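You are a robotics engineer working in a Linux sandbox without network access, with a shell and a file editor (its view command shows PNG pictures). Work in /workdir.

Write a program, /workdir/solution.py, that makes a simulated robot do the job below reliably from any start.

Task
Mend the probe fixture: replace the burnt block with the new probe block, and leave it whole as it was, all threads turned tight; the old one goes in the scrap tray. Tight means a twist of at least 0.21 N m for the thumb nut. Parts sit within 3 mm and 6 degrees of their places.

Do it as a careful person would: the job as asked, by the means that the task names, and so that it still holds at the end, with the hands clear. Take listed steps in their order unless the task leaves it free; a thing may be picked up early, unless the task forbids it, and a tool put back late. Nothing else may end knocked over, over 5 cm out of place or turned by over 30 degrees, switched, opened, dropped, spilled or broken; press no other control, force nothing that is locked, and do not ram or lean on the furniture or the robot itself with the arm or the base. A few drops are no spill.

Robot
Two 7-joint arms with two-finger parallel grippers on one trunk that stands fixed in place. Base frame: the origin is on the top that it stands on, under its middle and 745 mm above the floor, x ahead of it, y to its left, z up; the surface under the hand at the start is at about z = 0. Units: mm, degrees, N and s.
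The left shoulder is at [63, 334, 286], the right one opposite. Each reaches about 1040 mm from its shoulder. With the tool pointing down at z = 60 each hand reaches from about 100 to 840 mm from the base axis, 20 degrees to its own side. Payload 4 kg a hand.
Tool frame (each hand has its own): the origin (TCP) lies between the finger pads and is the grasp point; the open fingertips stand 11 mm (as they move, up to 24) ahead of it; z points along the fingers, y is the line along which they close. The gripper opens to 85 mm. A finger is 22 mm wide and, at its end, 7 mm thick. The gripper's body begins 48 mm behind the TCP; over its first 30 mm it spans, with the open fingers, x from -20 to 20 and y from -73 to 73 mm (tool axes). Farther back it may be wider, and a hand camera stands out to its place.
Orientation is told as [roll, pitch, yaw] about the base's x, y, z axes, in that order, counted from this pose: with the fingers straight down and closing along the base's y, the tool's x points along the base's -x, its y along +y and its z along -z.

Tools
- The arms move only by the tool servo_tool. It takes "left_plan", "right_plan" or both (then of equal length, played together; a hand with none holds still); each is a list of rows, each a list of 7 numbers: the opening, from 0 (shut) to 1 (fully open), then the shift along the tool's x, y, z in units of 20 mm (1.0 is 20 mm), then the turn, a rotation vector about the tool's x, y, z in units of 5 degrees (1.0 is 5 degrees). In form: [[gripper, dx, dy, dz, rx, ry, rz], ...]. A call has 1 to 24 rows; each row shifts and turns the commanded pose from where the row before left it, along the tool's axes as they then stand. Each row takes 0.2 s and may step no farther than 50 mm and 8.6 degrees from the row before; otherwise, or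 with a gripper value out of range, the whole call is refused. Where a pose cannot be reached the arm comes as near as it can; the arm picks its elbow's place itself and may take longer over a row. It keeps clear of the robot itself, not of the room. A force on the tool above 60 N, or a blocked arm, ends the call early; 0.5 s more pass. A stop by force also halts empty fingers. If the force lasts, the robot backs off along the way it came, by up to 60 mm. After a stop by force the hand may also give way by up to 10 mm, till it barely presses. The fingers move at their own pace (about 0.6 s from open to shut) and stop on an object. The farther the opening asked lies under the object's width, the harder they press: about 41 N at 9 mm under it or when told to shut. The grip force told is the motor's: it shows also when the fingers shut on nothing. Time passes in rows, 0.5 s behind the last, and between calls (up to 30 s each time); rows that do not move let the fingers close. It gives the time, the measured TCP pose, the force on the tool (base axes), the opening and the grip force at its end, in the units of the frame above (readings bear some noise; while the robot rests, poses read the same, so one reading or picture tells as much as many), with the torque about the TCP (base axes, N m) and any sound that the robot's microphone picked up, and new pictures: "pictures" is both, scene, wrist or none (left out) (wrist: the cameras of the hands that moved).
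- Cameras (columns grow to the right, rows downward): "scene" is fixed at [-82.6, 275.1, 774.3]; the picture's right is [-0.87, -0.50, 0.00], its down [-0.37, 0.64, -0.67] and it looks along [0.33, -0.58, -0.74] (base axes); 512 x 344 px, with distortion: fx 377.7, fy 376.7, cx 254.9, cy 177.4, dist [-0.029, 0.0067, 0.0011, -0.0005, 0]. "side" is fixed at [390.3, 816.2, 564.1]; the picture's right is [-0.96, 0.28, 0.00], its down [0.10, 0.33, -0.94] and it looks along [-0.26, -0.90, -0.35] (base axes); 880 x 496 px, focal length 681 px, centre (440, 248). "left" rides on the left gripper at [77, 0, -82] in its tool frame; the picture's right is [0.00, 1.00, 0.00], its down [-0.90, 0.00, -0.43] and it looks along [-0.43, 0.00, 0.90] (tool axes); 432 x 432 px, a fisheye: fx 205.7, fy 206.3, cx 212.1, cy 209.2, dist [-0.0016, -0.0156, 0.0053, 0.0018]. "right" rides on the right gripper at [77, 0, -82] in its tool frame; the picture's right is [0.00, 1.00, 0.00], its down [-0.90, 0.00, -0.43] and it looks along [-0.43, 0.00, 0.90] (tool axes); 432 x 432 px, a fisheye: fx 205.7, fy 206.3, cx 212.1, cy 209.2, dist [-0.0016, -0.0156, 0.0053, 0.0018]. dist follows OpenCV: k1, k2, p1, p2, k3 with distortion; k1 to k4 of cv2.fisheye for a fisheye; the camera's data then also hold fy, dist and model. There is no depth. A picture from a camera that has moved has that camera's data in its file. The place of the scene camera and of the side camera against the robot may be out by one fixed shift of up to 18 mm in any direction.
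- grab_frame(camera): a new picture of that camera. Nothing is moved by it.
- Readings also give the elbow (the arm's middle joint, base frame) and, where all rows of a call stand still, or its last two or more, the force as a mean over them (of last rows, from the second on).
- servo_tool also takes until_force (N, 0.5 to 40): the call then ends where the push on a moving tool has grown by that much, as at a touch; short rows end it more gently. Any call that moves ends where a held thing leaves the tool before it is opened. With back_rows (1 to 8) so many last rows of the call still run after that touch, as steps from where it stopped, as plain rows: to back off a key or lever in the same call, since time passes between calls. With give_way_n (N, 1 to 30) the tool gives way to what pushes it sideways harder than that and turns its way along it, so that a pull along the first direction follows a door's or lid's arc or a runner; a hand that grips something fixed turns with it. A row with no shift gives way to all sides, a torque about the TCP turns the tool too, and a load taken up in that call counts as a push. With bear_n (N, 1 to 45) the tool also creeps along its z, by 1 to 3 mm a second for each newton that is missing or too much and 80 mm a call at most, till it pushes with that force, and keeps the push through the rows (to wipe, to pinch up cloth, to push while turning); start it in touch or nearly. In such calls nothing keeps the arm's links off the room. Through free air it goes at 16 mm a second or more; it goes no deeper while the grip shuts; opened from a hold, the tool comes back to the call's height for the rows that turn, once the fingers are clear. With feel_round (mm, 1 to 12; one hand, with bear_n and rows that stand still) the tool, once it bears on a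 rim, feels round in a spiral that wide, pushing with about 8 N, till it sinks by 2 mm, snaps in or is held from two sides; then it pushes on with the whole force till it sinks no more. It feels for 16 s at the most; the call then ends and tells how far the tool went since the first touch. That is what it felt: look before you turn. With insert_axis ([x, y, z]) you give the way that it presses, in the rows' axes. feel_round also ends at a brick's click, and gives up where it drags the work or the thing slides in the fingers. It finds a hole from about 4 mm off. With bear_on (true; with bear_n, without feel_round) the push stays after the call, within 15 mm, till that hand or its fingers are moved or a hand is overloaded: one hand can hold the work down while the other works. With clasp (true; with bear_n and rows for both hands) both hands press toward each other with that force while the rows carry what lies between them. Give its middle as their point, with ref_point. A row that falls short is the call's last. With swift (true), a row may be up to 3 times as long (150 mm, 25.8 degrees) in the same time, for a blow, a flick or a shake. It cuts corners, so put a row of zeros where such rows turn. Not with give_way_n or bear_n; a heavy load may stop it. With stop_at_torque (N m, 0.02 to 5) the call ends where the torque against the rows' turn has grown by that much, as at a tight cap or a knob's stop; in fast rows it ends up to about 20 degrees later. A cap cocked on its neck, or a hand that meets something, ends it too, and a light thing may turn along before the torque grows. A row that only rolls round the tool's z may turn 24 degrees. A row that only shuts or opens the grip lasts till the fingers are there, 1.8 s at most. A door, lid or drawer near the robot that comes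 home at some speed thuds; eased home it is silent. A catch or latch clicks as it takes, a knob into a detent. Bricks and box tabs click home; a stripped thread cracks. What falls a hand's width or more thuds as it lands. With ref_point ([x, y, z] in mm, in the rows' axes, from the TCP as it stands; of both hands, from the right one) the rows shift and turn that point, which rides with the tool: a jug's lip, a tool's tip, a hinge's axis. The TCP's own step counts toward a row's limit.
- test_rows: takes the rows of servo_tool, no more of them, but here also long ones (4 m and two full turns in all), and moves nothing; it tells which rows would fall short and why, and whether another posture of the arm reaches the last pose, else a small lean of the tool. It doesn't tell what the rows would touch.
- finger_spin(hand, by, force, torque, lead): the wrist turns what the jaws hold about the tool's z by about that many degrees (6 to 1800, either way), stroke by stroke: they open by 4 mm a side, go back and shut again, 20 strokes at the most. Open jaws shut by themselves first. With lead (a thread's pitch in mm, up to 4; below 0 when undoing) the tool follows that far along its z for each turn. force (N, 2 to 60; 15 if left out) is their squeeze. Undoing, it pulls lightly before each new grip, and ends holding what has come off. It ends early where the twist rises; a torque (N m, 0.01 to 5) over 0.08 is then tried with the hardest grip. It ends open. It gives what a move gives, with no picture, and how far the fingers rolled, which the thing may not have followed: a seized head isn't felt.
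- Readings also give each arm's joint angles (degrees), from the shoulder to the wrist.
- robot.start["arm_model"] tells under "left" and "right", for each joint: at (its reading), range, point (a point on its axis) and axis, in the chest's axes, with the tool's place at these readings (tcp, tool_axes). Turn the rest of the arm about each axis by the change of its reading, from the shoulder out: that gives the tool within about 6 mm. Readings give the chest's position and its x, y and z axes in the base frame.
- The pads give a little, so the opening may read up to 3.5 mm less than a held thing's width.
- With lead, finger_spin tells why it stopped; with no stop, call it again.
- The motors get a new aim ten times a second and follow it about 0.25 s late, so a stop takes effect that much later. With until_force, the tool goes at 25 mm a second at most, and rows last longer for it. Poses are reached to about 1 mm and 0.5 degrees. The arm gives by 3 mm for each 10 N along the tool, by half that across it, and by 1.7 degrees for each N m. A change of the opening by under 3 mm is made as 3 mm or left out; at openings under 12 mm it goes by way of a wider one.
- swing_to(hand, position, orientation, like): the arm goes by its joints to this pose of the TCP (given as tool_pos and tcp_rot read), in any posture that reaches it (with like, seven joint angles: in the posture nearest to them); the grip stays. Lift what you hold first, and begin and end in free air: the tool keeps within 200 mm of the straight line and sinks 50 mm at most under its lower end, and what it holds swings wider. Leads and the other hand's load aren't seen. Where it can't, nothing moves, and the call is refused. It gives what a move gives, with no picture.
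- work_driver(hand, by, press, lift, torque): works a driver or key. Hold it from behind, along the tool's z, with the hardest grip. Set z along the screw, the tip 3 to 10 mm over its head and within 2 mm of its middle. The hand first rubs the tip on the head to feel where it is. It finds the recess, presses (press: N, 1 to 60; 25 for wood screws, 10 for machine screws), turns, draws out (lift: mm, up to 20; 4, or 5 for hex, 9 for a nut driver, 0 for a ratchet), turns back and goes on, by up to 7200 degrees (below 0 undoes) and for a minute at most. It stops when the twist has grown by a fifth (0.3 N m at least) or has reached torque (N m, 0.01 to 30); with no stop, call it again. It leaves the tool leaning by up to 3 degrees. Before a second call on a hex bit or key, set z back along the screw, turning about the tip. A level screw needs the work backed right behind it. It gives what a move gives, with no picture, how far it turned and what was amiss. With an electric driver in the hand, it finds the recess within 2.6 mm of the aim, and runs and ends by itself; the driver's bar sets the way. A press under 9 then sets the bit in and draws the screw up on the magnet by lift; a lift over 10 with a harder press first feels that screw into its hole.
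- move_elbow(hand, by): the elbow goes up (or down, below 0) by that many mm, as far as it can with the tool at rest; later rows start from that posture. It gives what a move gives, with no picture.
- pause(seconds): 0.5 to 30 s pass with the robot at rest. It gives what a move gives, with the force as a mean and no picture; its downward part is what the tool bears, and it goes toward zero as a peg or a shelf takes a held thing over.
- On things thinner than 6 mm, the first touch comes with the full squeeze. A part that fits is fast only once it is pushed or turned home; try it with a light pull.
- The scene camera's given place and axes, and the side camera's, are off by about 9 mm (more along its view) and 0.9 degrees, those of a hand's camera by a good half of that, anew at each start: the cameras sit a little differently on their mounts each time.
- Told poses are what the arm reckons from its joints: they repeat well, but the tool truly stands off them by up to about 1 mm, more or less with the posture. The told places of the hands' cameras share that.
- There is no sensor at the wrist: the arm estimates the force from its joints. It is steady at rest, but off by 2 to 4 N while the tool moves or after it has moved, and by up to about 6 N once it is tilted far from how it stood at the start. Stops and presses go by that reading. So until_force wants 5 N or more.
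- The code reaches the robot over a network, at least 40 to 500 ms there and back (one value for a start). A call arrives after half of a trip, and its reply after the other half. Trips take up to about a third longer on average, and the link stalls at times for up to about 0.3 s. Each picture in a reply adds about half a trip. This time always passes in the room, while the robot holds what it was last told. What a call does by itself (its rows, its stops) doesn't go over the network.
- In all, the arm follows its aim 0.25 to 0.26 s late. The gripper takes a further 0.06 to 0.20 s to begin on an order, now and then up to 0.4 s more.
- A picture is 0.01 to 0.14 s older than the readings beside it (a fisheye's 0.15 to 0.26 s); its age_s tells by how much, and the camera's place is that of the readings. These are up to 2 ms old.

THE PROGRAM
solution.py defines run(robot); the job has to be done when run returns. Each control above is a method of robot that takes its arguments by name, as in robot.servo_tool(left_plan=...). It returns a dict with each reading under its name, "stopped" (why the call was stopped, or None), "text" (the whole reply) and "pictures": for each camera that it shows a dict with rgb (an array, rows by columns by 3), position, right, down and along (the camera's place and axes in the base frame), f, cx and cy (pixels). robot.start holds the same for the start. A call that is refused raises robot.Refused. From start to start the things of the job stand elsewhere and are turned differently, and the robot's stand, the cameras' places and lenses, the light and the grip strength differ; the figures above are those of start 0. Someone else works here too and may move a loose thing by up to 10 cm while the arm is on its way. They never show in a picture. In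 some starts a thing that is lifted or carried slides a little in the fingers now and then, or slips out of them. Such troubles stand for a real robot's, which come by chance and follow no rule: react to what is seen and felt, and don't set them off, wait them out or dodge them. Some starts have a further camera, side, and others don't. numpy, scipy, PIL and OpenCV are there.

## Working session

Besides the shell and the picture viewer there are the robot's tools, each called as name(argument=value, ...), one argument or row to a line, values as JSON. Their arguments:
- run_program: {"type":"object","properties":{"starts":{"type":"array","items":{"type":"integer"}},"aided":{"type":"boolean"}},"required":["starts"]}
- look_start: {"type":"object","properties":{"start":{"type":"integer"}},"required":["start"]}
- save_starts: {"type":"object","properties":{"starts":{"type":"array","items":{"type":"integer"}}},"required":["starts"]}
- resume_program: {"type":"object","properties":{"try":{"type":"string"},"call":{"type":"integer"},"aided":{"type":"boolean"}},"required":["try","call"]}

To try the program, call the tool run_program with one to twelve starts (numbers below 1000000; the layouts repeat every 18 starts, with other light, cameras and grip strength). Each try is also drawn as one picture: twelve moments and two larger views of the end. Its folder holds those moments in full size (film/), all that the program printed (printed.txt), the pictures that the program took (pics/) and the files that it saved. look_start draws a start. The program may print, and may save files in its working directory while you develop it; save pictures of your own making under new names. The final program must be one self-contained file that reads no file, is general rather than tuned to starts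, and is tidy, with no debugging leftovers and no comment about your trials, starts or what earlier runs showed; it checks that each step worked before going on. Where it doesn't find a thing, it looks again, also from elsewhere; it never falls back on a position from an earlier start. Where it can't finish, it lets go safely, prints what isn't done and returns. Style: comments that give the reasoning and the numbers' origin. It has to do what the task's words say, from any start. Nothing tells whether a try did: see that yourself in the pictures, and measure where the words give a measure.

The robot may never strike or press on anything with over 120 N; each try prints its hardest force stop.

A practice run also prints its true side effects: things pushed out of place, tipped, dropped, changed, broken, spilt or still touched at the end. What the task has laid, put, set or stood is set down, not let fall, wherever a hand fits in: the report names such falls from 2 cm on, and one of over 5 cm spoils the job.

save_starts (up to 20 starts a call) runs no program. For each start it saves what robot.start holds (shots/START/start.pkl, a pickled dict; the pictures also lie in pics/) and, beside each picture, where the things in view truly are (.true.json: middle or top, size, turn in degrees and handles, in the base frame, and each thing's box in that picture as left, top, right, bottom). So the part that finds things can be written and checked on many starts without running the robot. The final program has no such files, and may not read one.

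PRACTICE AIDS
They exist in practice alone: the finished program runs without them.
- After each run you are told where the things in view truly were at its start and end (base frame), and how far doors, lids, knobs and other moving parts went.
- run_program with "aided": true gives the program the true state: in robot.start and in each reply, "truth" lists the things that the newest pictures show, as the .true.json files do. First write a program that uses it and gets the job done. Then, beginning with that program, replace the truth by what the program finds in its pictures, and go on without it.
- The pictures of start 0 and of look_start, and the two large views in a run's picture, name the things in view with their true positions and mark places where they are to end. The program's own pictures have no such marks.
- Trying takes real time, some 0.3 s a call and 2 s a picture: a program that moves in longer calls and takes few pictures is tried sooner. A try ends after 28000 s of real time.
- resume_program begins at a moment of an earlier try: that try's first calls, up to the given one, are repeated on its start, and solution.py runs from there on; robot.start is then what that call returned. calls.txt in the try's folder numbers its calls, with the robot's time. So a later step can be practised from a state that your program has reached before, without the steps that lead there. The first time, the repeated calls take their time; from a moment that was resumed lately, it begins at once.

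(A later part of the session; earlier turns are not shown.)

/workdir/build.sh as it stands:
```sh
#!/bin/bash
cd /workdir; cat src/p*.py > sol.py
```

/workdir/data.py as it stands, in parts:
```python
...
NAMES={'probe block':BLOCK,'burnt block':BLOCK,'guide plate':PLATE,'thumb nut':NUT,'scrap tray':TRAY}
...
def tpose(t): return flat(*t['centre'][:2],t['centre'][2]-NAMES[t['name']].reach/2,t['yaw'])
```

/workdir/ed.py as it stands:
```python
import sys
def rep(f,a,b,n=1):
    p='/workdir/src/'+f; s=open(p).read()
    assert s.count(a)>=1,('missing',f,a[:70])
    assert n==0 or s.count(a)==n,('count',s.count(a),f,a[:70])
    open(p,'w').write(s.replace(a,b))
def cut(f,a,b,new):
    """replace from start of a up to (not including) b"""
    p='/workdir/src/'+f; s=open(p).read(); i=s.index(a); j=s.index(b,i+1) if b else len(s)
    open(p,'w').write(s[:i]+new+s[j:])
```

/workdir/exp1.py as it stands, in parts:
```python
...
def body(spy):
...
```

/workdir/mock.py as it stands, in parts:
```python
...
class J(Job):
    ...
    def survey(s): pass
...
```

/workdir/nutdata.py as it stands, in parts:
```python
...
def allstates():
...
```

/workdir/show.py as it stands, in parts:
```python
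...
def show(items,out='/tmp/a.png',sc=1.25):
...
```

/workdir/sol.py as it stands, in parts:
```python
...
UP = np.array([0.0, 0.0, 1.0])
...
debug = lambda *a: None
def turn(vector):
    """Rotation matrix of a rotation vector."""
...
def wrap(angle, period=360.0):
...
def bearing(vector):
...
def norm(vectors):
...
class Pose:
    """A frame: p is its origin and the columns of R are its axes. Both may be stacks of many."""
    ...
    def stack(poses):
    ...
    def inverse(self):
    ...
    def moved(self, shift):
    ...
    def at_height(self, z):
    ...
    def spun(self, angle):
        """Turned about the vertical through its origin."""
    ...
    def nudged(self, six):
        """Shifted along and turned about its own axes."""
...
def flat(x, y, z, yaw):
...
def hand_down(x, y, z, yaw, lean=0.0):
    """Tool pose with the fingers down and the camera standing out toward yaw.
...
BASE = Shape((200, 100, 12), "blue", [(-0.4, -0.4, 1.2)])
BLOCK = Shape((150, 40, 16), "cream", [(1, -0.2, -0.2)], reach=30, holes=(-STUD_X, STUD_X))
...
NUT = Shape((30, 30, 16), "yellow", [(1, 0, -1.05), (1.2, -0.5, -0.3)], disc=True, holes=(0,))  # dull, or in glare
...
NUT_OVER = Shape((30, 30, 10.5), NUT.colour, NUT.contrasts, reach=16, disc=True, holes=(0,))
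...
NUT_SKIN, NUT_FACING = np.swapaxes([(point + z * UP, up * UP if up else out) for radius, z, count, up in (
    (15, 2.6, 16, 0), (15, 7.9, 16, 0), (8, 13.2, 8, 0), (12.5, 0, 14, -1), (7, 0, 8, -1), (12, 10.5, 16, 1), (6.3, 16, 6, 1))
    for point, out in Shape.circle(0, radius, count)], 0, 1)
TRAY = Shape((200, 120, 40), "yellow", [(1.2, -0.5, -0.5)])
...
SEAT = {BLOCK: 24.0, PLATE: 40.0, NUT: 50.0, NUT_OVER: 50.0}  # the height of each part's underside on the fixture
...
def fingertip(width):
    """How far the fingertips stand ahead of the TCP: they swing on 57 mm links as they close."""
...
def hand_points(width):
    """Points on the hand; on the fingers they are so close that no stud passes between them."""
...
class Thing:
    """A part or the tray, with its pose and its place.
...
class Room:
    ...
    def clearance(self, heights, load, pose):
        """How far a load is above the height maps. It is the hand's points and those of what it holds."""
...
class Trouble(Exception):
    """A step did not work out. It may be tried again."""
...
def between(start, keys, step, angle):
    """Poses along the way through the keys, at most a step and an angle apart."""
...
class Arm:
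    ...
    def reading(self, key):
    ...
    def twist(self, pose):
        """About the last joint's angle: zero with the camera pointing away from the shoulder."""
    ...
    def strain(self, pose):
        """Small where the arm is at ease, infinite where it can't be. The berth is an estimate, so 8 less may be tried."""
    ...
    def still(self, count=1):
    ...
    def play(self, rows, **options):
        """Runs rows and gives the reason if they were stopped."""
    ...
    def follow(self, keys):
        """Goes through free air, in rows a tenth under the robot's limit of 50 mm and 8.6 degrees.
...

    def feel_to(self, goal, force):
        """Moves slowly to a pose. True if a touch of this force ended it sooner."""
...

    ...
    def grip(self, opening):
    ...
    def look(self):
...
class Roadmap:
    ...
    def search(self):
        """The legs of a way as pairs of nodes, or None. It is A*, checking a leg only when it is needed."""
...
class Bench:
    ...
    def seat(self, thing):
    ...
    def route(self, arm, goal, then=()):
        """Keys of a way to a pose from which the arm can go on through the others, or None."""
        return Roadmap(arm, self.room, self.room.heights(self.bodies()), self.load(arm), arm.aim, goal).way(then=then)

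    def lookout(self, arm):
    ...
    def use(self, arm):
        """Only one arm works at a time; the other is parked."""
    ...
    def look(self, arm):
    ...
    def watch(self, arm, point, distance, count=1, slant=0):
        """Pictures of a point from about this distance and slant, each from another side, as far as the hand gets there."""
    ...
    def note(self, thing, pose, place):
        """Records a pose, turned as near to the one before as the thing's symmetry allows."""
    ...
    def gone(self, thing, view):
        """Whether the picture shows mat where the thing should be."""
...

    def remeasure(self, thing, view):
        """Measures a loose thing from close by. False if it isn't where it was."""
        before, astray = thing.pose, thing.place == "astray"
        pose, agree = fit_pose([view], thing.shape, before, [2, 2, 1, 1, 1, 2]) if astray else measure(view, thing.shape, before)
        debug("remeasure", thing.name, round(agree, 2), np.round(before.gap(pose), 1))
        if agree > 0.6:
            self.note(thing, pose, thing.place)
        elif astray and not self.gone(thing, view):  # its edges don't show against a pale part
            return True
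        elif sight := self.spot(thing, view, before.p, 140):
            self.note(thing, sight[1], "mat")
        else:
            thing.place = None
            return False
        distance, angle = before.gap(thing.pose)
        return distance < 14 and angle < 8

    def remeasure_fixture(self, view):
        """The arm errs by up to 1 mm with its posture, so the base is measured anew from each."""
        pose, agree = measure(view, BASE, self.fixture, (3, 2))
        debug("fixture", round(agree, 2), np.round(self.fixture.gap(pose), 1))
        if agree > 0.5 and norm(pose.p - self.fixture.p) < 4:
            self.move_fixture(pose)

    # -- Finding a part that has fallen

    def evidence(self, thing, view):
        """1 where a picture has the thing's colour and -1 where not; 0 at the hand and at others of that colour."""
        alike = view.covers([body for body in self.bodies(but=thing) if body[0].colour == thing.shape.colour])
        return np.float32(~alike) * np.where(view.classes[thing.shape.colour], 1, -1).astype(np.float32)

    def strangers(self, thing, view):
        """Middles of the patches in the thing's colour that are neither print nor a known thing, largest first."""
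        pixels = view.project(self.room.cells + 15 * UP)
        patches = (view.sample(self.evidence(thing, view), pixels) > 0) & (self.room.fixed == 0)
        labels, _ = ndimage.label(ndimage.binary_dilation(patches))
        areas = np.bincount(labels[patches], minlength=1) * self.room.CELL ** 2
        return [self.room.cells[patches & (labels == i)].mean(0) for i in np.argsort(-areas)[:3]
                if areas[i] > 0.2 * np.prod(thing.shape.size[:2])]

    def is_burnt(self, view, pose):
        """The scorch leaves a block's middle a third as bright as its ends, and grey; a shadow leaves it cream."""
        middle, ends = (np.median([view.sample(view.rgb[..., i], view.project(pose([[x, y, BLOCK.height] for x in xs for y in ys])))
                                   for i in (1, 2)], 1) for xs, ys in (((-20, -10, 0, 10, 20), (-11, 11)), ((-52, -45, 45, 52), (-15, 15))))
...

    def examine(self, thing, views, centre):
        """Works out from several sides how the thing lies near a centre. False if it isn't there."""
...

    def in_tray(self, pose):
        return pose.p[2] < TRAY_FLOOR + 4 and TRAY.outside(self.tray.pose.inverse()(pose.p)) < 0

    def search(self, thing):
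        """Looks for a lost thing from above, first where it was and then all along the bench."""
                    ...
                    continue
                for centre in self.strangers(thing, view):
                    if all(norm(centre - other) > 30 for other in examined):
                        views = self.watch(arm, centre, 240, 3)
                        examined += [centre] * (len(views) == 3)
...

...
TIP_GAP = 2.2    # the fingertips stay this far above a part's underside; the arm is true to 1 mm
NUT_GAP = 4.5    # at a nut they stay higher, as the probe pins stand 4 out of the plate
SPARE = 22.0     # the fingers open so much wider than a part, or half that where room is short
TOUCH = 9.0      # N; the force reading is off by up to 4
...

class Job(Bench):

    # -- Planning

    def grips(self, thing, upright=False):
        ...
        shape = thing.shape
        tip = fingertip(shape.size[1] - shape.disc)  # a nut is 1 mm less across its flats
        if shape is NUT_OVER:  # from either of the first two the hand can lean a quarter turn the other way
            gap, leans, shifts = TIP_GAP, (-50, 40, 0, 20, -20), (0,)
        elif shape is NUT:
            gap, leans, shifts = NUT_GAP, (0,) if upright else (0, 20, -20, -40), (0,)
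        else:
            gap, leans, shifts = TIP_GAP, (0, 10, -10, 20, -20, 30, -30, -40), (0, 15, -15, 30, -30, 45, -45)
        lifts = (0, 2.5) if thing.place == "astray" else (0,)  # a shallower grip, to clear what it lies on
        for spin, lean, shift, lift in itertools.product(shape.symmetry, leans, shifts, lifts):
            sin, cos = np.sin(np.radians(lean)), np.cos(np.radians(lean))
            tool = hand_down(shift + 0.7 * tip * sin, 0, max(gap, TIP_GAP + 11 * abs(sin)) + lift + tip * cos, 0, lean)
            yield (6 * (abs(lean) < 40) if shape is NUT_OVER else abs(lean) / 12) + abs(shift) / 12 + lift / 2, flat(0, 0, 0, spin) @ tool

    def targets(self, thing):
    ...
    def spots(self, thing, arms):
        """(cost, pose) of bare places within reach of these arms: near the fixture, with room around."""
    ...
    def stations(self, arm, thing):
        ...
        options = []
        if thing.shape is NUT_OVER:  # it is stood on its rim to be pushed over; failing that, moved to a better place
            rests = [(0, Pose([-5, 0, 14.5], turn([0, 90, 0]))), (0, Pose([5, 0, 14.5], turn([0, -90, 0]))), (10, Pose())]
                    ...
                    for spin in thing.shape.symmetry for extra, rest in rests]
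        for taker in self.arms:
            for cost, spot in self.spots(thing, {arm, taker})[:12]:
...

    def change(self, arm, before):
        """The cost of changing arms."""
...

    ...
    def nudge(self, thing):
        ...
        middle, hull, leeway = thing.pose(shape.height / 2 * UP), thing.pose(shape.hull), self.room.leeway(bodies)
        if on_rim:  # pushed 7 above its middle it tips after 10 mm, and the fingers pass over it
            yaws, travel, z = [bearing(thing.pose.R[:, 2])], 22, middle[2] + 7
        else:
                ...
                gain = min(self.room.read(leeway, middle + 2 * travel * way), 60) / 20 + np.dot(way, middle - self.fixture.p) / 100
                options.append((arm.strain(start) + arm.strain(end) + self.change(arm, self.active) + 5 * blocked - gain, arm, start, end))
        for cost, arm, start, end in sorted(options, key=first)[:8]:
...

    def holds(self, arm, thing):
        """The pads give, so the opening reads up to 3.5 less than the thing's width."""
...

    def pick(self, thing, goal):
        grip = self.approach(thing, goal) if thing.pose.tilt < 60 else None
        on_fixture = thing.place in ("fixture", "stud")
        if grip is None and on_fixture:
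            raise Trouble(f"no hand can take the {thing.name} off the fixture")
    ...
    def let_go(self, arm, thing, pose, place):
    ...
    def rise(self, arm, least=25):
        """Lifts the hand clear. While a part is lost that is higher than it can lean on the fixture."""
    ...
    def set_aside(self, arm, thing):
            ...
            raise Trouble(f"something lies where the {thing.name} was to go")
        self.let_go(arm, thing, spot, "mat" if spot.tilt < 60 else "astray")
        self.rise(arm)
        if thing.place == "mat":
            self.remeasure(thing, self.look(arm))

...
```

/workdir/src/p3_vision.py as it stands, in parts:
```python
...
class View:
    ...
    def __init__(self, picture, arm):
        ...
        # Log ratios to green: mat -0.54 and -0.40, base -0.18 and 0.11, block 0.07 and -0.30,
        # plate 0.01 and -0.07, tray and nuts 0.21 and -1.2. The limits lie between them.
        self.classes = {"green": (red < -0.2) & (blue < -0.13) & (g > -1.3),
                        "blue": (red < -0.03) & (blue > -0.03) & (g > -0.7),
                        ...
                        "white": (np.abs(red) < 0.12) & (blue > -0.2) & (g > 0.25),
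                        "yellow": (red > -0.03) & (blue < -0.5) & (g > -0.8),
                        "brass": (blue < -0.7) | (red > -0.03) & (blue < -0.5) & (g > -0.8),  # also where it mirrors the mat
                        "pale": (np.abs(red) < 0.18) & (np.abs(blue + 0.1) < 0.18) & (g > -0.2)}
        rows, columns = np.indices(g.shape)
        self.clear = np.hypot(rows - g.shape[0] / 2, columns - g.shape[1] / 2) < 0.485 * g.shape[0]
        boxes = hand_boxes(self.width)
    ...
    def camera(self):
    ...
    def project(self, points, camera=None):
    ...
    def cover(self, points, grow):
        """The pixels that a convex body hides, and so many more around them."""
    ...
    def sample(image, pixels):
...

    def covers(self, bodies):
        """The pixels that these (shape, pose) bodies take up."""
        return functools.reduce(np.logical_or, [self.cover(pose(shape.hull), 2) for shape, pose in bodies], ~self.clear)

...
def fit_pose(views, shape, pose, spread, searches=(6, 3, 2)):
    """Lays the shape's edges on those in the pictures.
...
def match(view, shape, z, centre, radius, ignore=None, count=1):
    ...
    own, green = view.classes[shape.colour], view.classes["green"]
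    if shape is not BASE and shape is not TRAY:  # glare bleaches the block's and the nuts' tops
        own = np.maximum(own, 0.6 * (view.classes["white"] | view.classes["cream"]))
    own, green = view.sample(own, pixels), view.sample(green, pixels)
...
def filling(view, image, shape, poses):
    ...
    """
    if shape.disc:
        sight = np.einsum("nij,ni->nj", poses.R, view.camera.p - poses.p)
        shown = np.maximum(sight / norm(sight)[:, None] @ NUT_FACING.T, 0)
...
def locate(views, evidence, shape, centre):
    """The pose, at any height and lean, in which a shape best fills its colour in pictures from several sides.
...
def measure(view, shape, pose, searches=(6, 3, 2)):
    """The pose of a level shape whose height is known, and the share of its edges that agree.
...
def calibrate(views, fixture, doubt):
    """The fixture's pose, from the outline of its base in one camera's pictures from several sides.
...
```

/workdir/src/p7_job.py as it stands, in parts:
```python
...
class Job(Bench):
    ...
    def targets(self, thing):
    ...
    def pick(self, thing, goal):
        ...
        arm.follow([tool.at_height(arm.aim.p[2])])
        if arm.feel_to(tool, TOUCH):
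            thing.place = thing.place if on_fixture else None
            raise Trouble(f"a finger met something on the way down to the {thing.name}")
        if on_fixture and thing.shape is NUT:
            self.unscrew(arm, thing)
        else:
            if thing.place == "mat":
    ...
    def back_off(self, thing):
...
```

View /tmp/a.png

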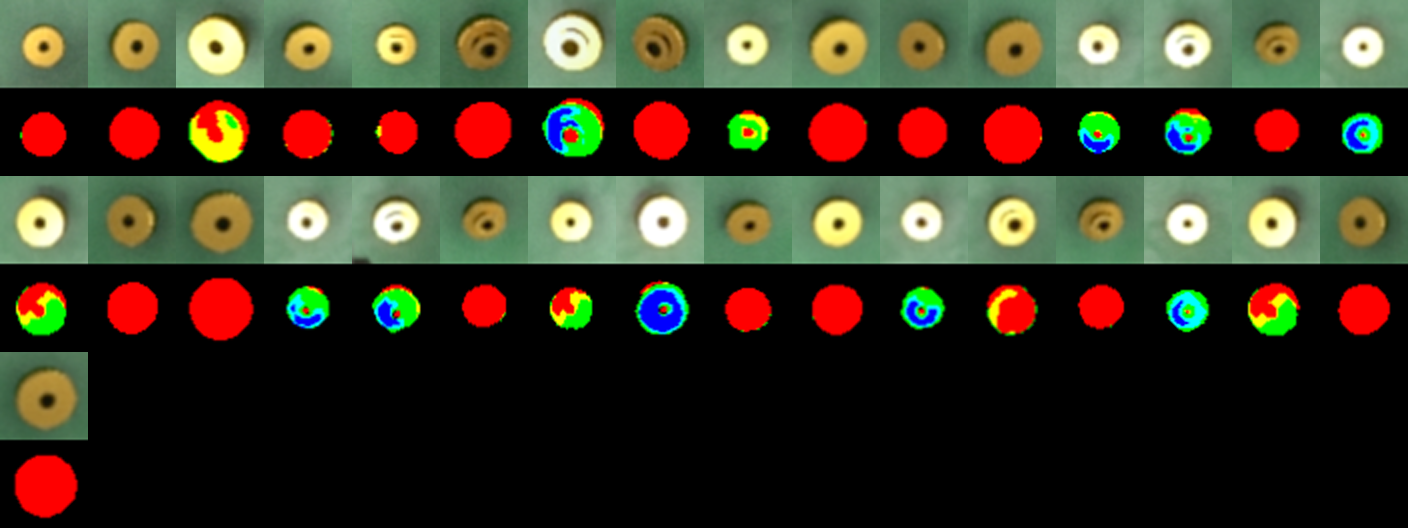

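```bash
cd /workdir && python - <<'E'
from ed import *
rep('p3_vision.py','''                        "brass": (blue < -0.7) | (red > -0.03) & (blue < -0.5) & (g > -0.8),  # also where it mirrors the mat
''','')
rep('p3_vision.py','''"yellow": (red > -0.03) & (blue < -0.5) & (g > -0.8),''','''"yellow": (red > -0.03) & (blue < -0.5) & (g > -0.8) | (blue < -0.7),''')
rep('p3_vision.py','''        # plate 0.01 and -0.07, tray and nuts 0.21 and -1.2. The limits lie between them.
''','''        # plate 0.01 and -0.07, tray and nuts 0.21 and -1.2. The limits lie between them. Brass
        # that mirrors the mat is no longer red, but still lacks blue.
''')
rep('p3_vision.py','''        rows, columns = np.indices(g.shape)
''','''        self.bleached = self.classes["white"] | self.classes["cream"]  # as glare leaves any part's top
        rows, columns = np.indices(g.shape)
''')
rep('p3_vision.py','''    if shape is not BASE and shape is not TRAY:  # glare bleaches the block's and the nuts' tops
        own = np.maximum(own, 0.6 * (view.classes["white"] | view.classes["cream"]))''','''    if shape is not BASE and shape is not TRAY:
        own = np.maximum(own, 0.6 * view.bleached)''')
rep('p3_vision.py','''    def covers(self, bodies):
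        """The pixels that these (shape, pose) bodies take up."""
        return functools.reduce(np.logical_or, [self.cover(pose(shape.hull), 2) for''','''    def covers(self, bodies, grow=2):
        """The pixels that these (shape, pose) bodies take up."""
        return functools.reduce(np.logical_or, [self.cover(pose(shape.hull), grow) for''')

cut('p6_bench.py','    def remeasure(self','    def remeasure_fixture','''    def remeasure(self, thing, view):
        """Measures a loose thing from close by. False if it isn't where and as it was."""
        shape, before, astray = thing.shape, thing.pose, thing.place == "astray"
        pose, agree = fit_pose([view], shape, before, [2, 2, 1, 1, 1, 2]) if astray else measure(view, shape, before)
        debug("remeasure", thing.name, round(agree, 2), np.round(before.gap(pose), 1))
        if shape.disc and not astray:
            flipped = NUT_OVER if shape is NUT else NUT
            other = measure(view, flipped, before)
            debug("flipped", round(other[1], 2))
            if other[1] > max(agree + 0.2, 0.75):
                thing.shape, (pose, agree) = flipped, other
        if agree > 0.6:
            self.note(thing, pose, thing.place)
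        elif astray and not self.gone(thing, view):  # its edges don't show against a pale part
            return True
        elif sight := self.spot(thing, view, before.p, 140):
            self.note(thing, sight[1], "mat")
        else:
            thing.place = None
            return False
        distance, angle = before.gap(thing.pose)
        return distance < 14 and angle < 8 and thing.shape is shape

''')
cut('p6_bench.py','    def evidence(self','    def is_burnt','''    def evidence(self, thing, view):
        """1 where a picture has the thing's colour, less for glare and -1 for the rest; 0 at others of that colour."""
        others = self.bodies(but=thing)
        alike = view.covers([body for body in others if body[0].colour == thing.shape.colour], 4)
        glare = view.bleached & ~view.covers([body for body in others if body[0] in SEAT], 4)
        return np.float32(~alike * np.where(view.classes[thing.shape.colour], 1, np.where(glare, 0.7, -1)))

    def strangers(self, thing, view):
        """Middles of the patches of about the thing's colour and size that are neither print nor a known thing."""
        cells = self.room.cells + 15 * UP
        patches = view.sample(self.evidence(thing, view), view.project(cells)) > 0
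        labels, count = ndimage.label(ndimage.binary_dilation(patches))
        patches &= (self.room.fixed == 0) & (norm(cells - view.camera.p) < 2 * view.camera.p[2])
        areas = np.bincount(labels[patches], minlength=count + 1) * self.room.CELL ** 2 / np.prod(thing.shape.size[:2])
        return [cells[patches & (labels == i)].mean(0) for i in np.flatnonzero((areas > 0.2) & (areas < 2.5))]

''')
cut('p6_bench.py','    def examine(self','    def in_tray','''    def examine_nut(self, nut, views, centre):
        """How a nut lies near a centre, or None. Its outline gives its axis; its edges tell which way up it is."""
        evidence = [self.evidence(nut, view) for view in views]
        pose, filled = locate(views, evidence, NUT_OVER, centre)
        rings = [view.cover(pose(NUT_SKIN), 8) & ~view.cover(pose(NUT_SKIN), 4) for view in views]
        around = np.mean([(image[ring] > 0).sum() / max(ring.sum(), 1) for image, ring in zip(evidence, rings)])
        debug("locate", np.round(pose.p, 1), round(pose.tilt), round(filled, 2), round(around, 2))
        if filled < 0.45 or around > 0.25:  # it may be a corner of something larger
            return None
        if abs(pose.tilt - 90) < 35:
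            nut.shape = NUT_OVER
            return pose
        head = pose @ Pose(NUT_OVER.height / 2 * UP, turn([180 * (pose.tilt > 90), 0, 0]))
        guesses = {shape: head @ Pose((NUT_OVER.height / 2 - shape.height) * UP) for shape in (NUT, NUT_OVER)}
        fits = [(*fit_pose(views, shape, guess, [4, 4, 4, 8, 8, 0])[::-1], shape) for shape, guess in guesses.items()]
        debug("fitted", [(round(agree, 2), round(fitted.p[2]), round(fitted.tilt)) for agree, fitted, _ in fits])
        # On a pale part its edges don't show. It is then taken as upright till it is seen on the mat.
        agree, pose, nut.shape = max([*fits, (0.7, guesses[NUT], NUT)], key=first)
        return pose if agree > 0.7 or filled > 0.7 else None

    def examine_box(self, thing, views, centre):
        """How a block or the plate lies near a centre, or None."""
        pose, filled = locate(views, [self.evidence(thing, view) for view in views], thing.shape, centre)
        debug("locate", thing.name, np.round(pose.p, 1), round(pose.yaw), round(pose.tilt), round(filled, 2))
        pose, agree = fit_pose(views, thing.shape, pose, [4, 4, 4, 3, 3, 4])
        debug("fitted", np.round(pose.p, 1), round(pose.yaw), round(pose.tilt, 1), round(agree, 2))
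        burnt = thing.shape is BLOCK and np.mean([self.is_burnt(view, pose) for view in views]) > 0.5
        return pose if filled > 0.3 and agree > 0.45 and burnt == (thing is self.burnt) else None

    def examine(self, thing, views, centre):
        """Works out from several sides how the thing lies near a centre. False if it isn't there."""
        pose = (self.examine_nut if thing.shape.disc else self.examine_box)(thing, views, centre)
        if pose is None:
            return False
        self.note(thing, pose, "astray")
        if pose.tilt < (10 if thing.shape.disc else 3):
            off_seat, angle = self.seat(thing).gap(pose)
            if thing.home == "tray" and self.in_tray(pose):
                thing.place = "tray"
            elif pose.p[2] < 4:
                self.note(thing, flat(*pose.p[:2], 0, pose.yaw), "mat")
            elif not thing.shape.disc and off_seat < 2.5 and abs(wrap(angle, 180)) < 3:
                self.note(thing, self.seat(thing), "fixture")
        return True

''')
rep('p6_bench.py','''                for centre in self.strangers(thing, view):
                    if all(norm(centre - other) > 30 for other in examined):
                        views = self.watch(arm, centre, 240, 3)''','''                for centre in sorted(self.strangers(thing, view), key=lambda centre: norm(centre - last)):
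                    if all(norm(centre - other) > 30 for other in examined):
                        views = self.watch(arm, centre, 240, 3, slant=28)''')
rep('p6_bench.py','''        """Keys of a way to a pose from which the arm can go on through the others, or None."""
''','''        """Keys of a way to a pose from which the arm can go on through the others, or None."""
        arm.raise_elbow()
''')
rep('p5_arm.py','''    def feel_to(self''','''    def raise_elbow(self):
        """The elbow sinks as the tool rolls to and fro. It is 60 in radius, and the leaflet 265 high."""
        if (height := self.reading("elbow")[2]) < 440:
            self.link("move_elbow", hand=self.name, by=500 - height)

    def feel_to(self''')

# --- job
rep('p7_job.py','''        if shape is NUT_OVER:  # from either of the first two the hand can lean a quarter turn the other way
            gap, leans, shifts = TIP_GAP, (-50, 40, 0, 20, -20), (0,)
        elif shape is NUT:
            gap, leans, shifts = NUT_GAP, ''','''        if shape.disc:
            gap, leans, shifts = NUT_GAP if shape is NUT else TIP_GAP, ''')
rep('p7_job.py','''        lifts = (0, 2.5) if''','''        lifts = (0, 2.5, 5) if''')
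rep('p7_job.py','''            sin, cos = np.sin(np.radians(lean)), np.cos(np.radians(lean))
            tool = hand_down(shift + 0.7 * tip * sin, 0, max(gap, TIP_GAP + 11 * abs(sin)) + lift + tip * cos, 0, lean)
            yield (6 * (abs(lean) < 40) if shape is NUT_OVER else abs(lean) / 12) + abs(shift) / 12 + lift / 2, flat(0, 0, 0, spin) @ tool
''','''            yield abs(lean) / 12 + abs(shift) / 12 + lift / 2, flat(0, 0, lift, spin) @ pinch(shape, lean, gap).moved([shift, 0, 0])
''')
rep('p7_job.py','''        tip = fingertip(shape.size[1] - shape.disc)  # a nut is 1 mm less across its flats
''','')
rep('p7_job.py','''class Job(Bench):
''','''def pinch(shape, lean, gap=TIP_GAP):
    """The tool's pose, in a shape's frame, that holds it by its middle. A finger is 22 wide."""
    tip = fingertip(shape.size[1] - shape.disc)  # a nut is 1 mm less across its flats
    sin, cos = np.sin(np.radians(lean)), np.cos(np.radians(lean))
    return hand_down(0.7 * tip * sin, 0, max(gap, TIP_GAP + 11 * abs(sin)) + tip * cos, 0, lean)


class Job(Bench):
''')
cut('p7_job.py','        if thing.shape is NUT_OVER:  # it is stood','        for taker in self.arms:','''        if thing.shape is NUT_OVER:  # it is only carried to where it can be stood up
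            return [(cost + (0 if self.flips(arm, thing, spot) else 6), spot.spun(spin))
                    for cost, spot in self.spots(thing, [arm]) for spin in thing.shape.symmetry]
''')
rep('p7_job.py','''    def change(self, arm, before):''','''    def flips(self, arm, nut, pose):
        """(cost, keys) of the ways to stand a nut that lies upside down in this pose on its rim.

        The hand grips it leaning by 44 degrees, which just keeps the camera off the mat, and rolls
        half a turn about its own axis. That turns the nut a quarter while the arm stays where it is.
        The keys are an upright hover, a leaning one, the grip, and the roll at the hover's height.
        """
        heights, load, ways = self.room.heights(self.bodies(but=nut)), [hand_points(40)], []
        for yaw, way in itertools.product(range(0, 360, 15), (1, -1)):
            low = flat(*pose.p, yaw) @ pinch(NUT_OVER, -44)
            upright, hover = hand_down(*low.p[:2], 70, yaw), low.moved(22 * UP)
            rolled = [hover.nudged([0, 0, 0, 0, 0, way * angle]) for angle in (90, 180)]
            cost = arm.strain(upright) + arm.strain(low) + (arm.twist(low) - 30 * way) ** 2 / 1000
            if cost < 6:
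                sweep = Pose.stack(between(upright, [hover, *rolled], 10, 11))
                ends = Pose.stack([low, rolled[1].at_height(low.p[2])])
                if self.room.clearance(heights, load, sweep).min() > 3 and self.room.clearance(heights, load, ends).min() > 0:
                    ways.append((cost, [upright, hover, low, hover, *rolled]))
        return ways

    def change(self, arm, before):''')
rep('p7_job.py','''    def holds(self, arm, thing):''','''    def stand_up(self, nut):
        """Stands a nut that lies upside down on its rim, to be pushed over. False if no hand has room for that."""
        ways = [(cost + self.change(arm, self.active), arm, keys) for arm in self.arms for cost, keys in self.flips(arm, nut, nut.pose)]
        for _, arm, keys in sorted(ways, key=first)[:10]:
            self.use(arm)
            self.calibrate(arm)
            arm.opening = NUT.size[1] + SPARE / 2
            if way := self.route(arm, keys[0], then=keys[1:]):
                break
        else:
            return False
        arm.follow(way)
        before = nut.pose.p
        if self.remeasure(nut, self.look(arm)):
            upright, hover, low, _, quarter, half = (key.moved(nut.pose.p - before) for key in keys)
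            arm.follow([hover])
            if not arm.feel_to(low, TOUCH):
                arm.grip(NUT.size[1] - 12)
            if self.holds(arm, nut):
                nut.grip, nut.place, nut.direct = nut.pose.inverse() @ arm.pose, "hand", False
                arm.follow([hover, hover, quarter, half])
                arm.feel_to(half.at_height(low.p[2] - 4), TOUCH)
                arm.grip(NUT.size[1] + SPARE / 2)
                nut.place = None
                arm.follow([key.moved(12 * UP) for key in (half, half, quarter, hover)])
            nut.place = None
            arm.follow([hover.moved(12 * UP), upright])
        return True

    def holds(self, arm, thing):''')
rep('p7_job.py','''    def pick(self, thing, goal):
''','''    def pick(self, thing, goal):
        if thing.shape is NUT_OVER and thing.place == "mat" and self.stand_up(thing):
            return
''')
rep('p7_job.py','''        self.let_go(arm, thing, spot, "mat" if spot.tilt < 60 else "astray")
        self.rise(arm)
        if thing.place == "mat":
            self.remeasure(thing, self.look(arm))''','''        self.let_go(arm, thing, spot, "mat")
        self.rise(arm)
        self.remeasure(thing, self.look(arm))''')
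rep('p7_job.py','''        if on_rim:  # pushed 7 above its middle it tips after 10 mm, and the fingers pass over it
            yaws, travel, z = [bearing(thing.pose.R[:, 2])], 22, middle[2] + 7''','''        if on_rim:  # pushed near its top it tips after 8 mm, and the fingers pass over it
            yaws, travel, z = bearing(thing.pose.R[:, 2]) + np.array([0, 180]), 22, middle[2] + 9.5''')
rep('p7_job.py','''                options.append((arm.strain(start) + arm.strain(end) + self.change(arm, self.active) + 5 * blocked - gain, arm, start, end))''','''                gain += 5 * (on_rim and yaw == yaws[0])  # onto its collar
                options.append((arm.strain(start) + arm.strain(end) + self.change(arm, self.active) + 5 * blocked - gain, arm, start, end))''')
E
./build.sh; cat > tnut.py <<'E'
from nutdata import *
import sol,types
S=allstates(); rng=np.random.default_rng(1)
sol.debug=lambda *a: notes.append(a)
class B(Bench):
    def __init__(s): pass
    def bodies(s,but=None): return s.bs
for run,vs,c,t,ax in S:
    notes=[]; vs=vs[-3:]; b=B(); T={x['name']:x for n,v,TT in views(run) for x in TT if x['name']!='thumb nut'} if run!=globals().get('lr') else T; lr=run
    b.bs=[(NAMES[k],flat(*x['centre'][:2],0,x['yaw']) if k=='scrap tray' else tpose(x)) for k,x in T.items()]
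    nut=Thing('n',NUT); P=b.examine_nut(nut,vs,c+rng.normal(size=3)*8)
    print(run[-7:],f'tilt{t:4.0f} ->',P and (f'{P.tilt:3.0f}','over' if nut.shape is NUT_OVER else 'up  ',np.round(P([0,0,8])-c,1).tolist()),*notes[0][2:],notes[1][1] if len(notes)>1 else '')
E
python tnut.py
```

```text
_start4 tilt   0 -> ('  4', 'up  ', [0.5, -0.1, -2.6]) 15 1.04 0.0 [(1.0, -3, 4), (0.67, 2, 4)]
_start4 tilt  90 -> (' 85', 'over', [0.7, 0.1, 0.4]) 85 0.74 0.0 
_start4 tilt 180 -> ('  0', 'over', [0.4, -0.5, -1.8]) 2 0.93 0.0 [(0.24, -9, 4), (1.0, -2, 0)]
_start8 tilt   0 -> ('  1', 'up  ', [0.5, 0.1, -1.6]) 7 1.07 0.0 [(1.0, -2, 1), (0.6, 3, 2)]
_start8 tilt  90 -> (' 91', 'over', [-0.6, 0.5, 0.3]) 91 0.71 0.0 
_start8 tilt  90 -> (' 92', 'over', [-0.7, 0.2, 0.1]) 92 0.7 0.0 
_start9 tilt   0 -> ('  2', 'up  ', [-0.8, 0.2, -2.1]) 10 1.07 0.0 [(1.0, -2, 2), (0.62, 3, 2)]
_start9 tilt  90 -> (' 89', 'over', [-0.3, -0.3, 0.1]) 89 0.71 0.0 
_start9 tilt 180 -> ('  1', 'over', [0.1, 0.4, -2.4]) 5 1.05 0.0 [(0.38, -8, 3), (1.0, -2, 1)]
start10 tilt   0 -> ('  1', 'up  ', [0.4, -0.3, -1.6]) 21 1.05 0.0 [(0.98, -2, 1), (0.64, 3, 1)]
start10 tilt  90 -> (' 89', 'over', [-0.3, 0.9, 0.1]) 89 0.67 0.0 
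start10 tilt 180 -> ('  1', 'over', [-0.2, 1.1, -1.5]) 8 0.79 0.0 [(0.57, -7, 3), (1.0, -1, 1)]
start10 tilt  90 -> (' 88', 'over', [-0.0, -0.3, 0.1]) 88 0.83 0.0 
start10 tilt   0 -> ('  3', 'up  ', [-0.4, 0.1, -2.3]) 17 1.03 0.0 [(1.0, -2, 3), (0.69, 2, 4)]
start10 tilt  90 -> (' 85', 'over', [-0.1, 0.0, 0.2]) 85 0.64 0.0 
start10 tilt 180 -> ('  2', 'over', [-0.4, 0.2, -0.6]) 10 0.8 0.0 [(0.55, -6, 3), (1.0, -1, 2)]
start10 tilt  90 -> (' 89', 'over', [0.7, -0.2, 0.2]) 89 0.77 0.0 
start10 tilt   0 -> ('  1', 'up  ', [0.0, -0.2, -1.6]) 23 0.92 0.0 [(0.95, -2, 1), (0.64, 3, 1)]
start10 tilt  90 -> (' 89', 'over', [-0.1, 1.0, 0.2]) 89 0.69 0.0 
start10 tilt 180 -> ('  1', 'over', [-0.2, 1.3, -1.0]) 13 0.91 0.0 [(0.64, -6, 3), (0.98, -1, 1)]
start10 tilt  90 -> (' 88', 'over', [-1.3, 0.6, -0.0]) 88 0.81 0.0 
start10 tilt   0 -> ('  4', 'up  ', [-0.2, 0.2, -2.0]) 17 1.03 0.0 [(1.0, -2, 4), (0.64, 3, 2)]
start10 tilt  90 -> (' 89', 'over', [-0.7, 0.2, 0.3]) 89 0.67 0.0 
_start4 tilt 180 -> ('  0', 'over', [0.7, -0.2, -2.8]) 9 1.04 0.0 [(0.81, -7, 1), (1.0, -3, 0)]
_start4 tilt 180 -> ('  3', 'over', [0.8, -0.9, -2.1]) 12 1.02 0.0 [(0.81, -7, 4), (1.0, -2, 3)]
_start8 tilt   0 -> ('  0', 'up  ', [-4.7, 0.5, -6.2]) 6 0.98 0.0 [(1.0, -6, 0), (0.52, 0, 4)]
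_start1 tilt  24 -> (' 23', 'up  ', [-0.8, -0.5, -6.4]) 23 0.9 0.0 [(0.29, 46, 4), (0.6, 52, 3)]
_start9 tilt 180 -> ('  1', 'over', [-0.6, -0.4, -2.5]) 3 1.04 0.0 [(0.64, -8, 2), (1.0, -3, 1)]
_start9 tilt   0 -> ('  5', 'up  ', [-0.5, -0.7, -2.2]) 20 1.08 0.0 [(1.0, -2, 5), (0.88, 3, 2)]
```

```bash
cd /workdir && python - <<'E'
from ed import *
rep('p7_job.py','''        if arm.feel_to(tool, TOUCH):
            thing.place = thing.place if on_fixture else None
            raise Trouble(f"a finger met something on the way down to the {thing.name}")
''','''        if arm.feel_to(tool, TOUCH):
            if thing.place != "astray" or arm.pose.p[2] > tool.p[2] + 5:
                thing.place = thing.place if on_fixture else None
                raise Trouble(f"a finger met something on the way down to the {thing.name}")
            arm.follow([arm.aim.moved(1.5 * UP)])  # that is what it lies on; its height was only judged by eye
''')
E
./build.sh; cat > exp2.py <<'E'
# dev: takes parts off, then drops one again and again on its way between fixture and mat, and lets the program recover
import sys,random,os; sys.path.insert(0,'/workdir')
import numpy as np
def make(which,rounds):
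  def body(spy):
    import sol
    from sol import Trouble,UP,flat
    j=sol.Job(spy); j.survey(); rng=random.Random(os.getcwd()); res=[]
    try:
        order={'nut':j.nuts[:1],'plate':[*j.nuts,j.plate],'burnt':[*j.nuts,j.plate],'fresh':[*j.nuts,j.plate]}[which]
        for t in order: j.bring(t,'mat')
        if which=='fresh': j.bring(j.burnt,'tray')
        th={'nut':j.nuts[0],'plate':j.plate,'burnt':j.burnt,'fresh':j.fresh}[which]
        for k in range(rounds):
            th.stops=[]
            for _ in range(12):
                if th.place=='hand': 
                    if th.shape is not sol.NUT_OVER and (th.direct or which=='burnt'): break
                    j.set_aside(j.active,th)
                elif th.place is None: j.search(th)
                else:
                    try: j.pick(th,th.home)
                    except Trouble as e: sol.print('Trouble',e); j.back_off(th)
            else: raise Trouble('loop')
            arm=j.active; home=th.home; th.home='fixture'
            i,keys=j.carry(arm,th,th.grip,j.targets(th)); th.home=home
            if keys is None: j.set_aside(arm,th); continue
            poses=sol.between(arm.aim,keys,45,7.8); n=max(len(poses)-rng.choice([0,0,1,2,3,5,8]),1); rows=arm.rows(poses[:n]); out=rng.random()<.5
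            o=(th.shape.size[1]+6)/85
            if out:   # on the way out: from over its seat back along the way
                arm.follow(keys); back=poses[::-1][1:len(poses)-n+3] or poses[-1:]; rows=arm.rows(back)
            rows=rows[:-2]+[[o]+r[1:] for r in rows[-2:]]
            arm.play(rows); arm.opening=o*85; arm.play(arm.still(3))
            spy.log('#. DROP',k,np.round(arm.pose.p)); th.pose,th.place=arm.pose@th.grip.inverse(),None
            t0=spy.t; j.back_off(th); j.bring(th,'mat'); res.append(round(spy.t-t0))
    except Trouble as e: res.append(str(e)[:80])
    print(res); j.finish()
  return body
E
cat > solution.py <<'E'
import sys; sys.path.insert(0,'/workdir'); import spy, exp2
def run(robot): spy.dev(robot,body=exp2.make('nut',8))
E
python mock.py 019_start9 25 2>&1 | tail -3
```

```text
   range (np.float64(-81.11655702466152), np.float64(98.88344297533848))
   thumb nut left stud [129.  47.] -90 lean 0 t 9
   range (np.float64(-77.38728787616799), np.float64(102.61271212383201))
```

run_program(
  starts=[4,8,9,10],
  aided=true,
)

```text
start 4: the program ran to its end; ended at 478 s after 306 calls; force stops 0; side effects: none; picture: runs/023_start4/film.png
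truly, at the start (base frame, mm): probe block middle [250.0, 361.0, 15.0], turned -3.0 degrees; guide plate middle [177.0, 135.0, 45.0], turned -90.0 degrees; thumb nut middle [177.0, 197.0, 58.0], turned -90.0 degrees; thumb nut middle [177.0, 73.0, 58.0], turned -90.0 degrees; burnt block middle [177.0, 135.0, 39.0], turned -90.0 degrees; scrap tray top [118.0, -132.0, 4.0], turned -93.0 degrees; leaflet middle [467.0, 78.0, 133.0], turned -102.0 degrees; small probe carton middle [547.0, 555.0, 50.0], turned -86.0 degrees; scrap tray middle [118.0, -132.0, 20.0], turned -93.0 degrees
truly, at the end (base frame, mm): probe block middle [250.0, 361.0, 15.0], turned -3.0 degrees; guide plate middle [177.0, 135.0, 45.0], turned -90.0 degrees; thumb nut middle [177.0, 197.0, 58.0], turned -90.0 degrees; thumb nut middle [168.0, 20.0, 8.0], turned 14.0 degrees; burnt block middle [177.0, 135.0, 39.0], turned -90.0 degrees; scrap tray top [129.0, -93.0, 4.0], turned -92.0 degrees; scrap tray middle [129.0, -93.0, 20.0], turned -92.0 degrees; small pin carton middle [537.0, -365.0, 50.0], turned -89.0 degrees; leaflet middle [467.0, 78.0, 133.0], turned -102.0 degrees
[108, 'stopped in row 18 (right hand): the arm was blocked (upper arm on something outs']
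[109] The thumb nut has been moved.
[129] thumb nut: the fingers closed to 18 mm on the thumb nut.
sim 478.1 real 332 injected 0

start 8: the program ran to its end; ended at 351 s after 273 calls; force stops 0; side effects: pf nut on the floor; picture: runs/023_start8/film.png
truly, at the start (base frame, mm): probe block middle [46.0, 114.0, 15.0], turned -166.0 degrees; guide plate middle [177.0, -65.0, 45.0], turned -90.0 degrees; thumb nut middle [177.0, -3.0, 58.0], turned -90.0 degrees; thumb nut middle [177.0, -127.0, 58.0], turned -90.0 degrees; burnt block middle [177.0, -65.0, 39.0], turned -90.0 degrees; scrap tray top [197.0, -371.0, 4.0], turned -95.0 degrees; small pin carton middle [537.0, -565.0, 50.0], turned -89.0 degrees; leaflet middle [372.0, 10.0, 133.0], turned -73.0 degrees; scrap tray middle [197.0, -371.0, 20.0], turned -95.0 degrees
truly, at the end (base frame, mm): probe block middle [46.0, 114.0, 15.0], turned -166.0 degrees; guide plate middle [177.0, -65.0, 45.0], turned -90.0 degrees; thumb nut middle [177.0, -3.0, 58.0], turned -90.0 degrees; thumb nut middle [-295.0, -165.0, -737.0], turned 150.0 degrees; burnt block middle [177.0, -65.0, 39.0], turned -90.0 degrees; scrap tray top [197.0, -371.0, 4.0], turned -95.0 degrees; small probe carton middle [547.0, 355.0, 50.0], turned -86.0 degrees; leaflet middle [372.0, 10.0, 133.0], turned -73.0 degrees; long red sleeve middle [165.0, 529.0, 20.0], turned -90.0 degrees; long red sleeve middle [129.0, 529.0, 20.0], turned -90.0 degrees
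['the thumb nut could not be brought to the mat']
[261] thumb nut: no hand can get at the thumb nut.
[263] thumb nut: no hand can get at the thumb nut.
[265] thumb nut: no hand can get at the thumb nut.
[267] thumb nut: no hand can get at the thumb nut.
sim 350.5 real 238 injected 0

start 9: the program ran to its end; ended at 2740 s after 2876 calls; force stops 0; side effects: pf nut on the floor; picture: runs/023_start9/film.png
truly, at the start (base frame, mm): probe block middle [73.0, 166.0, 15.0], turned 47.0 degrees; guide plate middle [127.0, -15.0, 45.0], turned -90.0 degrees; thumb nut middle [127.0, 47.0, 58.0], turned -90.0 degrees; thumb nut middle [127.0, -77.0, 58.0], turned -90.0 degrees; burnt block middle [127.0, -15.0, 39.0], turned -90.0 degrees; scrap tray top [212.0, -315.0, 4.0], turned -103.0 degrees; small pin carton middle [487.0, -515.0, 50.0], turned -89.0 degrees; leaflet middle [346.0, 55.0, 133.0], turned -103.0 degrees; scrap tray middle [212.0, -315.0, 20.0], turned -103.0 degrees
truly, at the end (base frame, mm): probe block middle [73.0, 166.0, 15.0], turned 47.0 degrees; guide plate middle [127.0, -15.0, 45.0], turned -90.0 degrees; thumb nut middle [127.0, 47.0, 58.0], turned -90.0 degrees; thumb nut middle [-1629.0, -562.0, -730.0], turned -158.0 degrees; burnt block middle [127.0, -15.0, 39.0], turned -90.0 degrees; scrap tray top [212.0, -315.0, 4.0], turned -103.0 degrees; scrap tray middle [212.0, -315.0, 20.0], turned -103.0 degrees
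['the thumb nut could not be brought to the mat']
[821] thumb nut: the arm fell short.
[1419] thumb nut: the arm fell short.
[1634] thumb nut: the arm fell short.
[2106] thumb nut: the left arm finds no way back.
[2676] thumb nut: the left arm finds no way back.
[2865] thumb nut: the arm fell short.
sim 2737.3 real 1842 injected 0

start 10: the program ran to its end; ended at 1856 s after 3230 calls; force stops 0; side effects: none; picture: runs/023_start10/film.png
truly, at the start (base frame, mm): probe block middle [154.0, -67.0, 15.0], turned 30.0 degrees; guide plate middle [177.0, -265.0, 45.0], turned -90.0 degrees; thumb nut middle [177.0, -203.0, 58.0], turned -90.0 degrees; thumb nut middle [177.0, -327.0, 58.0], turned -90.0 degrees; burnt block middle [177.0, -265.0, 39.0], turned -90.0 degrees; scrap tray top [151.0, -542.0, 4.0], turned -122.0 degrees; leaflet middle [426.0, -348.0, 133.0], turned -107.0 degrees; small pin carton middle [537.0, -765.0, 50.0], turned -89.0 degrees; small probe carton middle [547.0, 155.0, 50.0], turned -86.0 degrees; scrap tray middle [151.0, -542.0, 20.0], turned -122.0 degrees
truly, at the end (base frame, mm): probe block middle [154.0, -67.0, 15.0], turned 30.0 degrees; guide plate middle [177.0, -265.0, 45.0], turned -90.0 degrees; thumb nut middle [177.0, -203.0, 58.0], turned -90.0 degrees; thumb nut middle [374.0, -159.0, 15.0], turned 72.0 degrees; burnt block middle [177.0, -265.0, 39.0], turned -90.0 degrees; long red sleeve middle [129.0, 361.0, 20.0], turned -90.0 degrees
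['the thumb nut could not be brought to the mat']
[799] thumb nut: the thumb nut is nowhere to be seen.
[939] thumb nut: the arm fell short.
[1509] thumb nut: the right arm finds no way back.
[2079] thumb nut: the right arm finds no way back.
[2649] thumb nut: the right arm finds no way back.
[3219] thumb nut: the right arm finds no way back.
sim 1854.5 real 2116 injected 0
```

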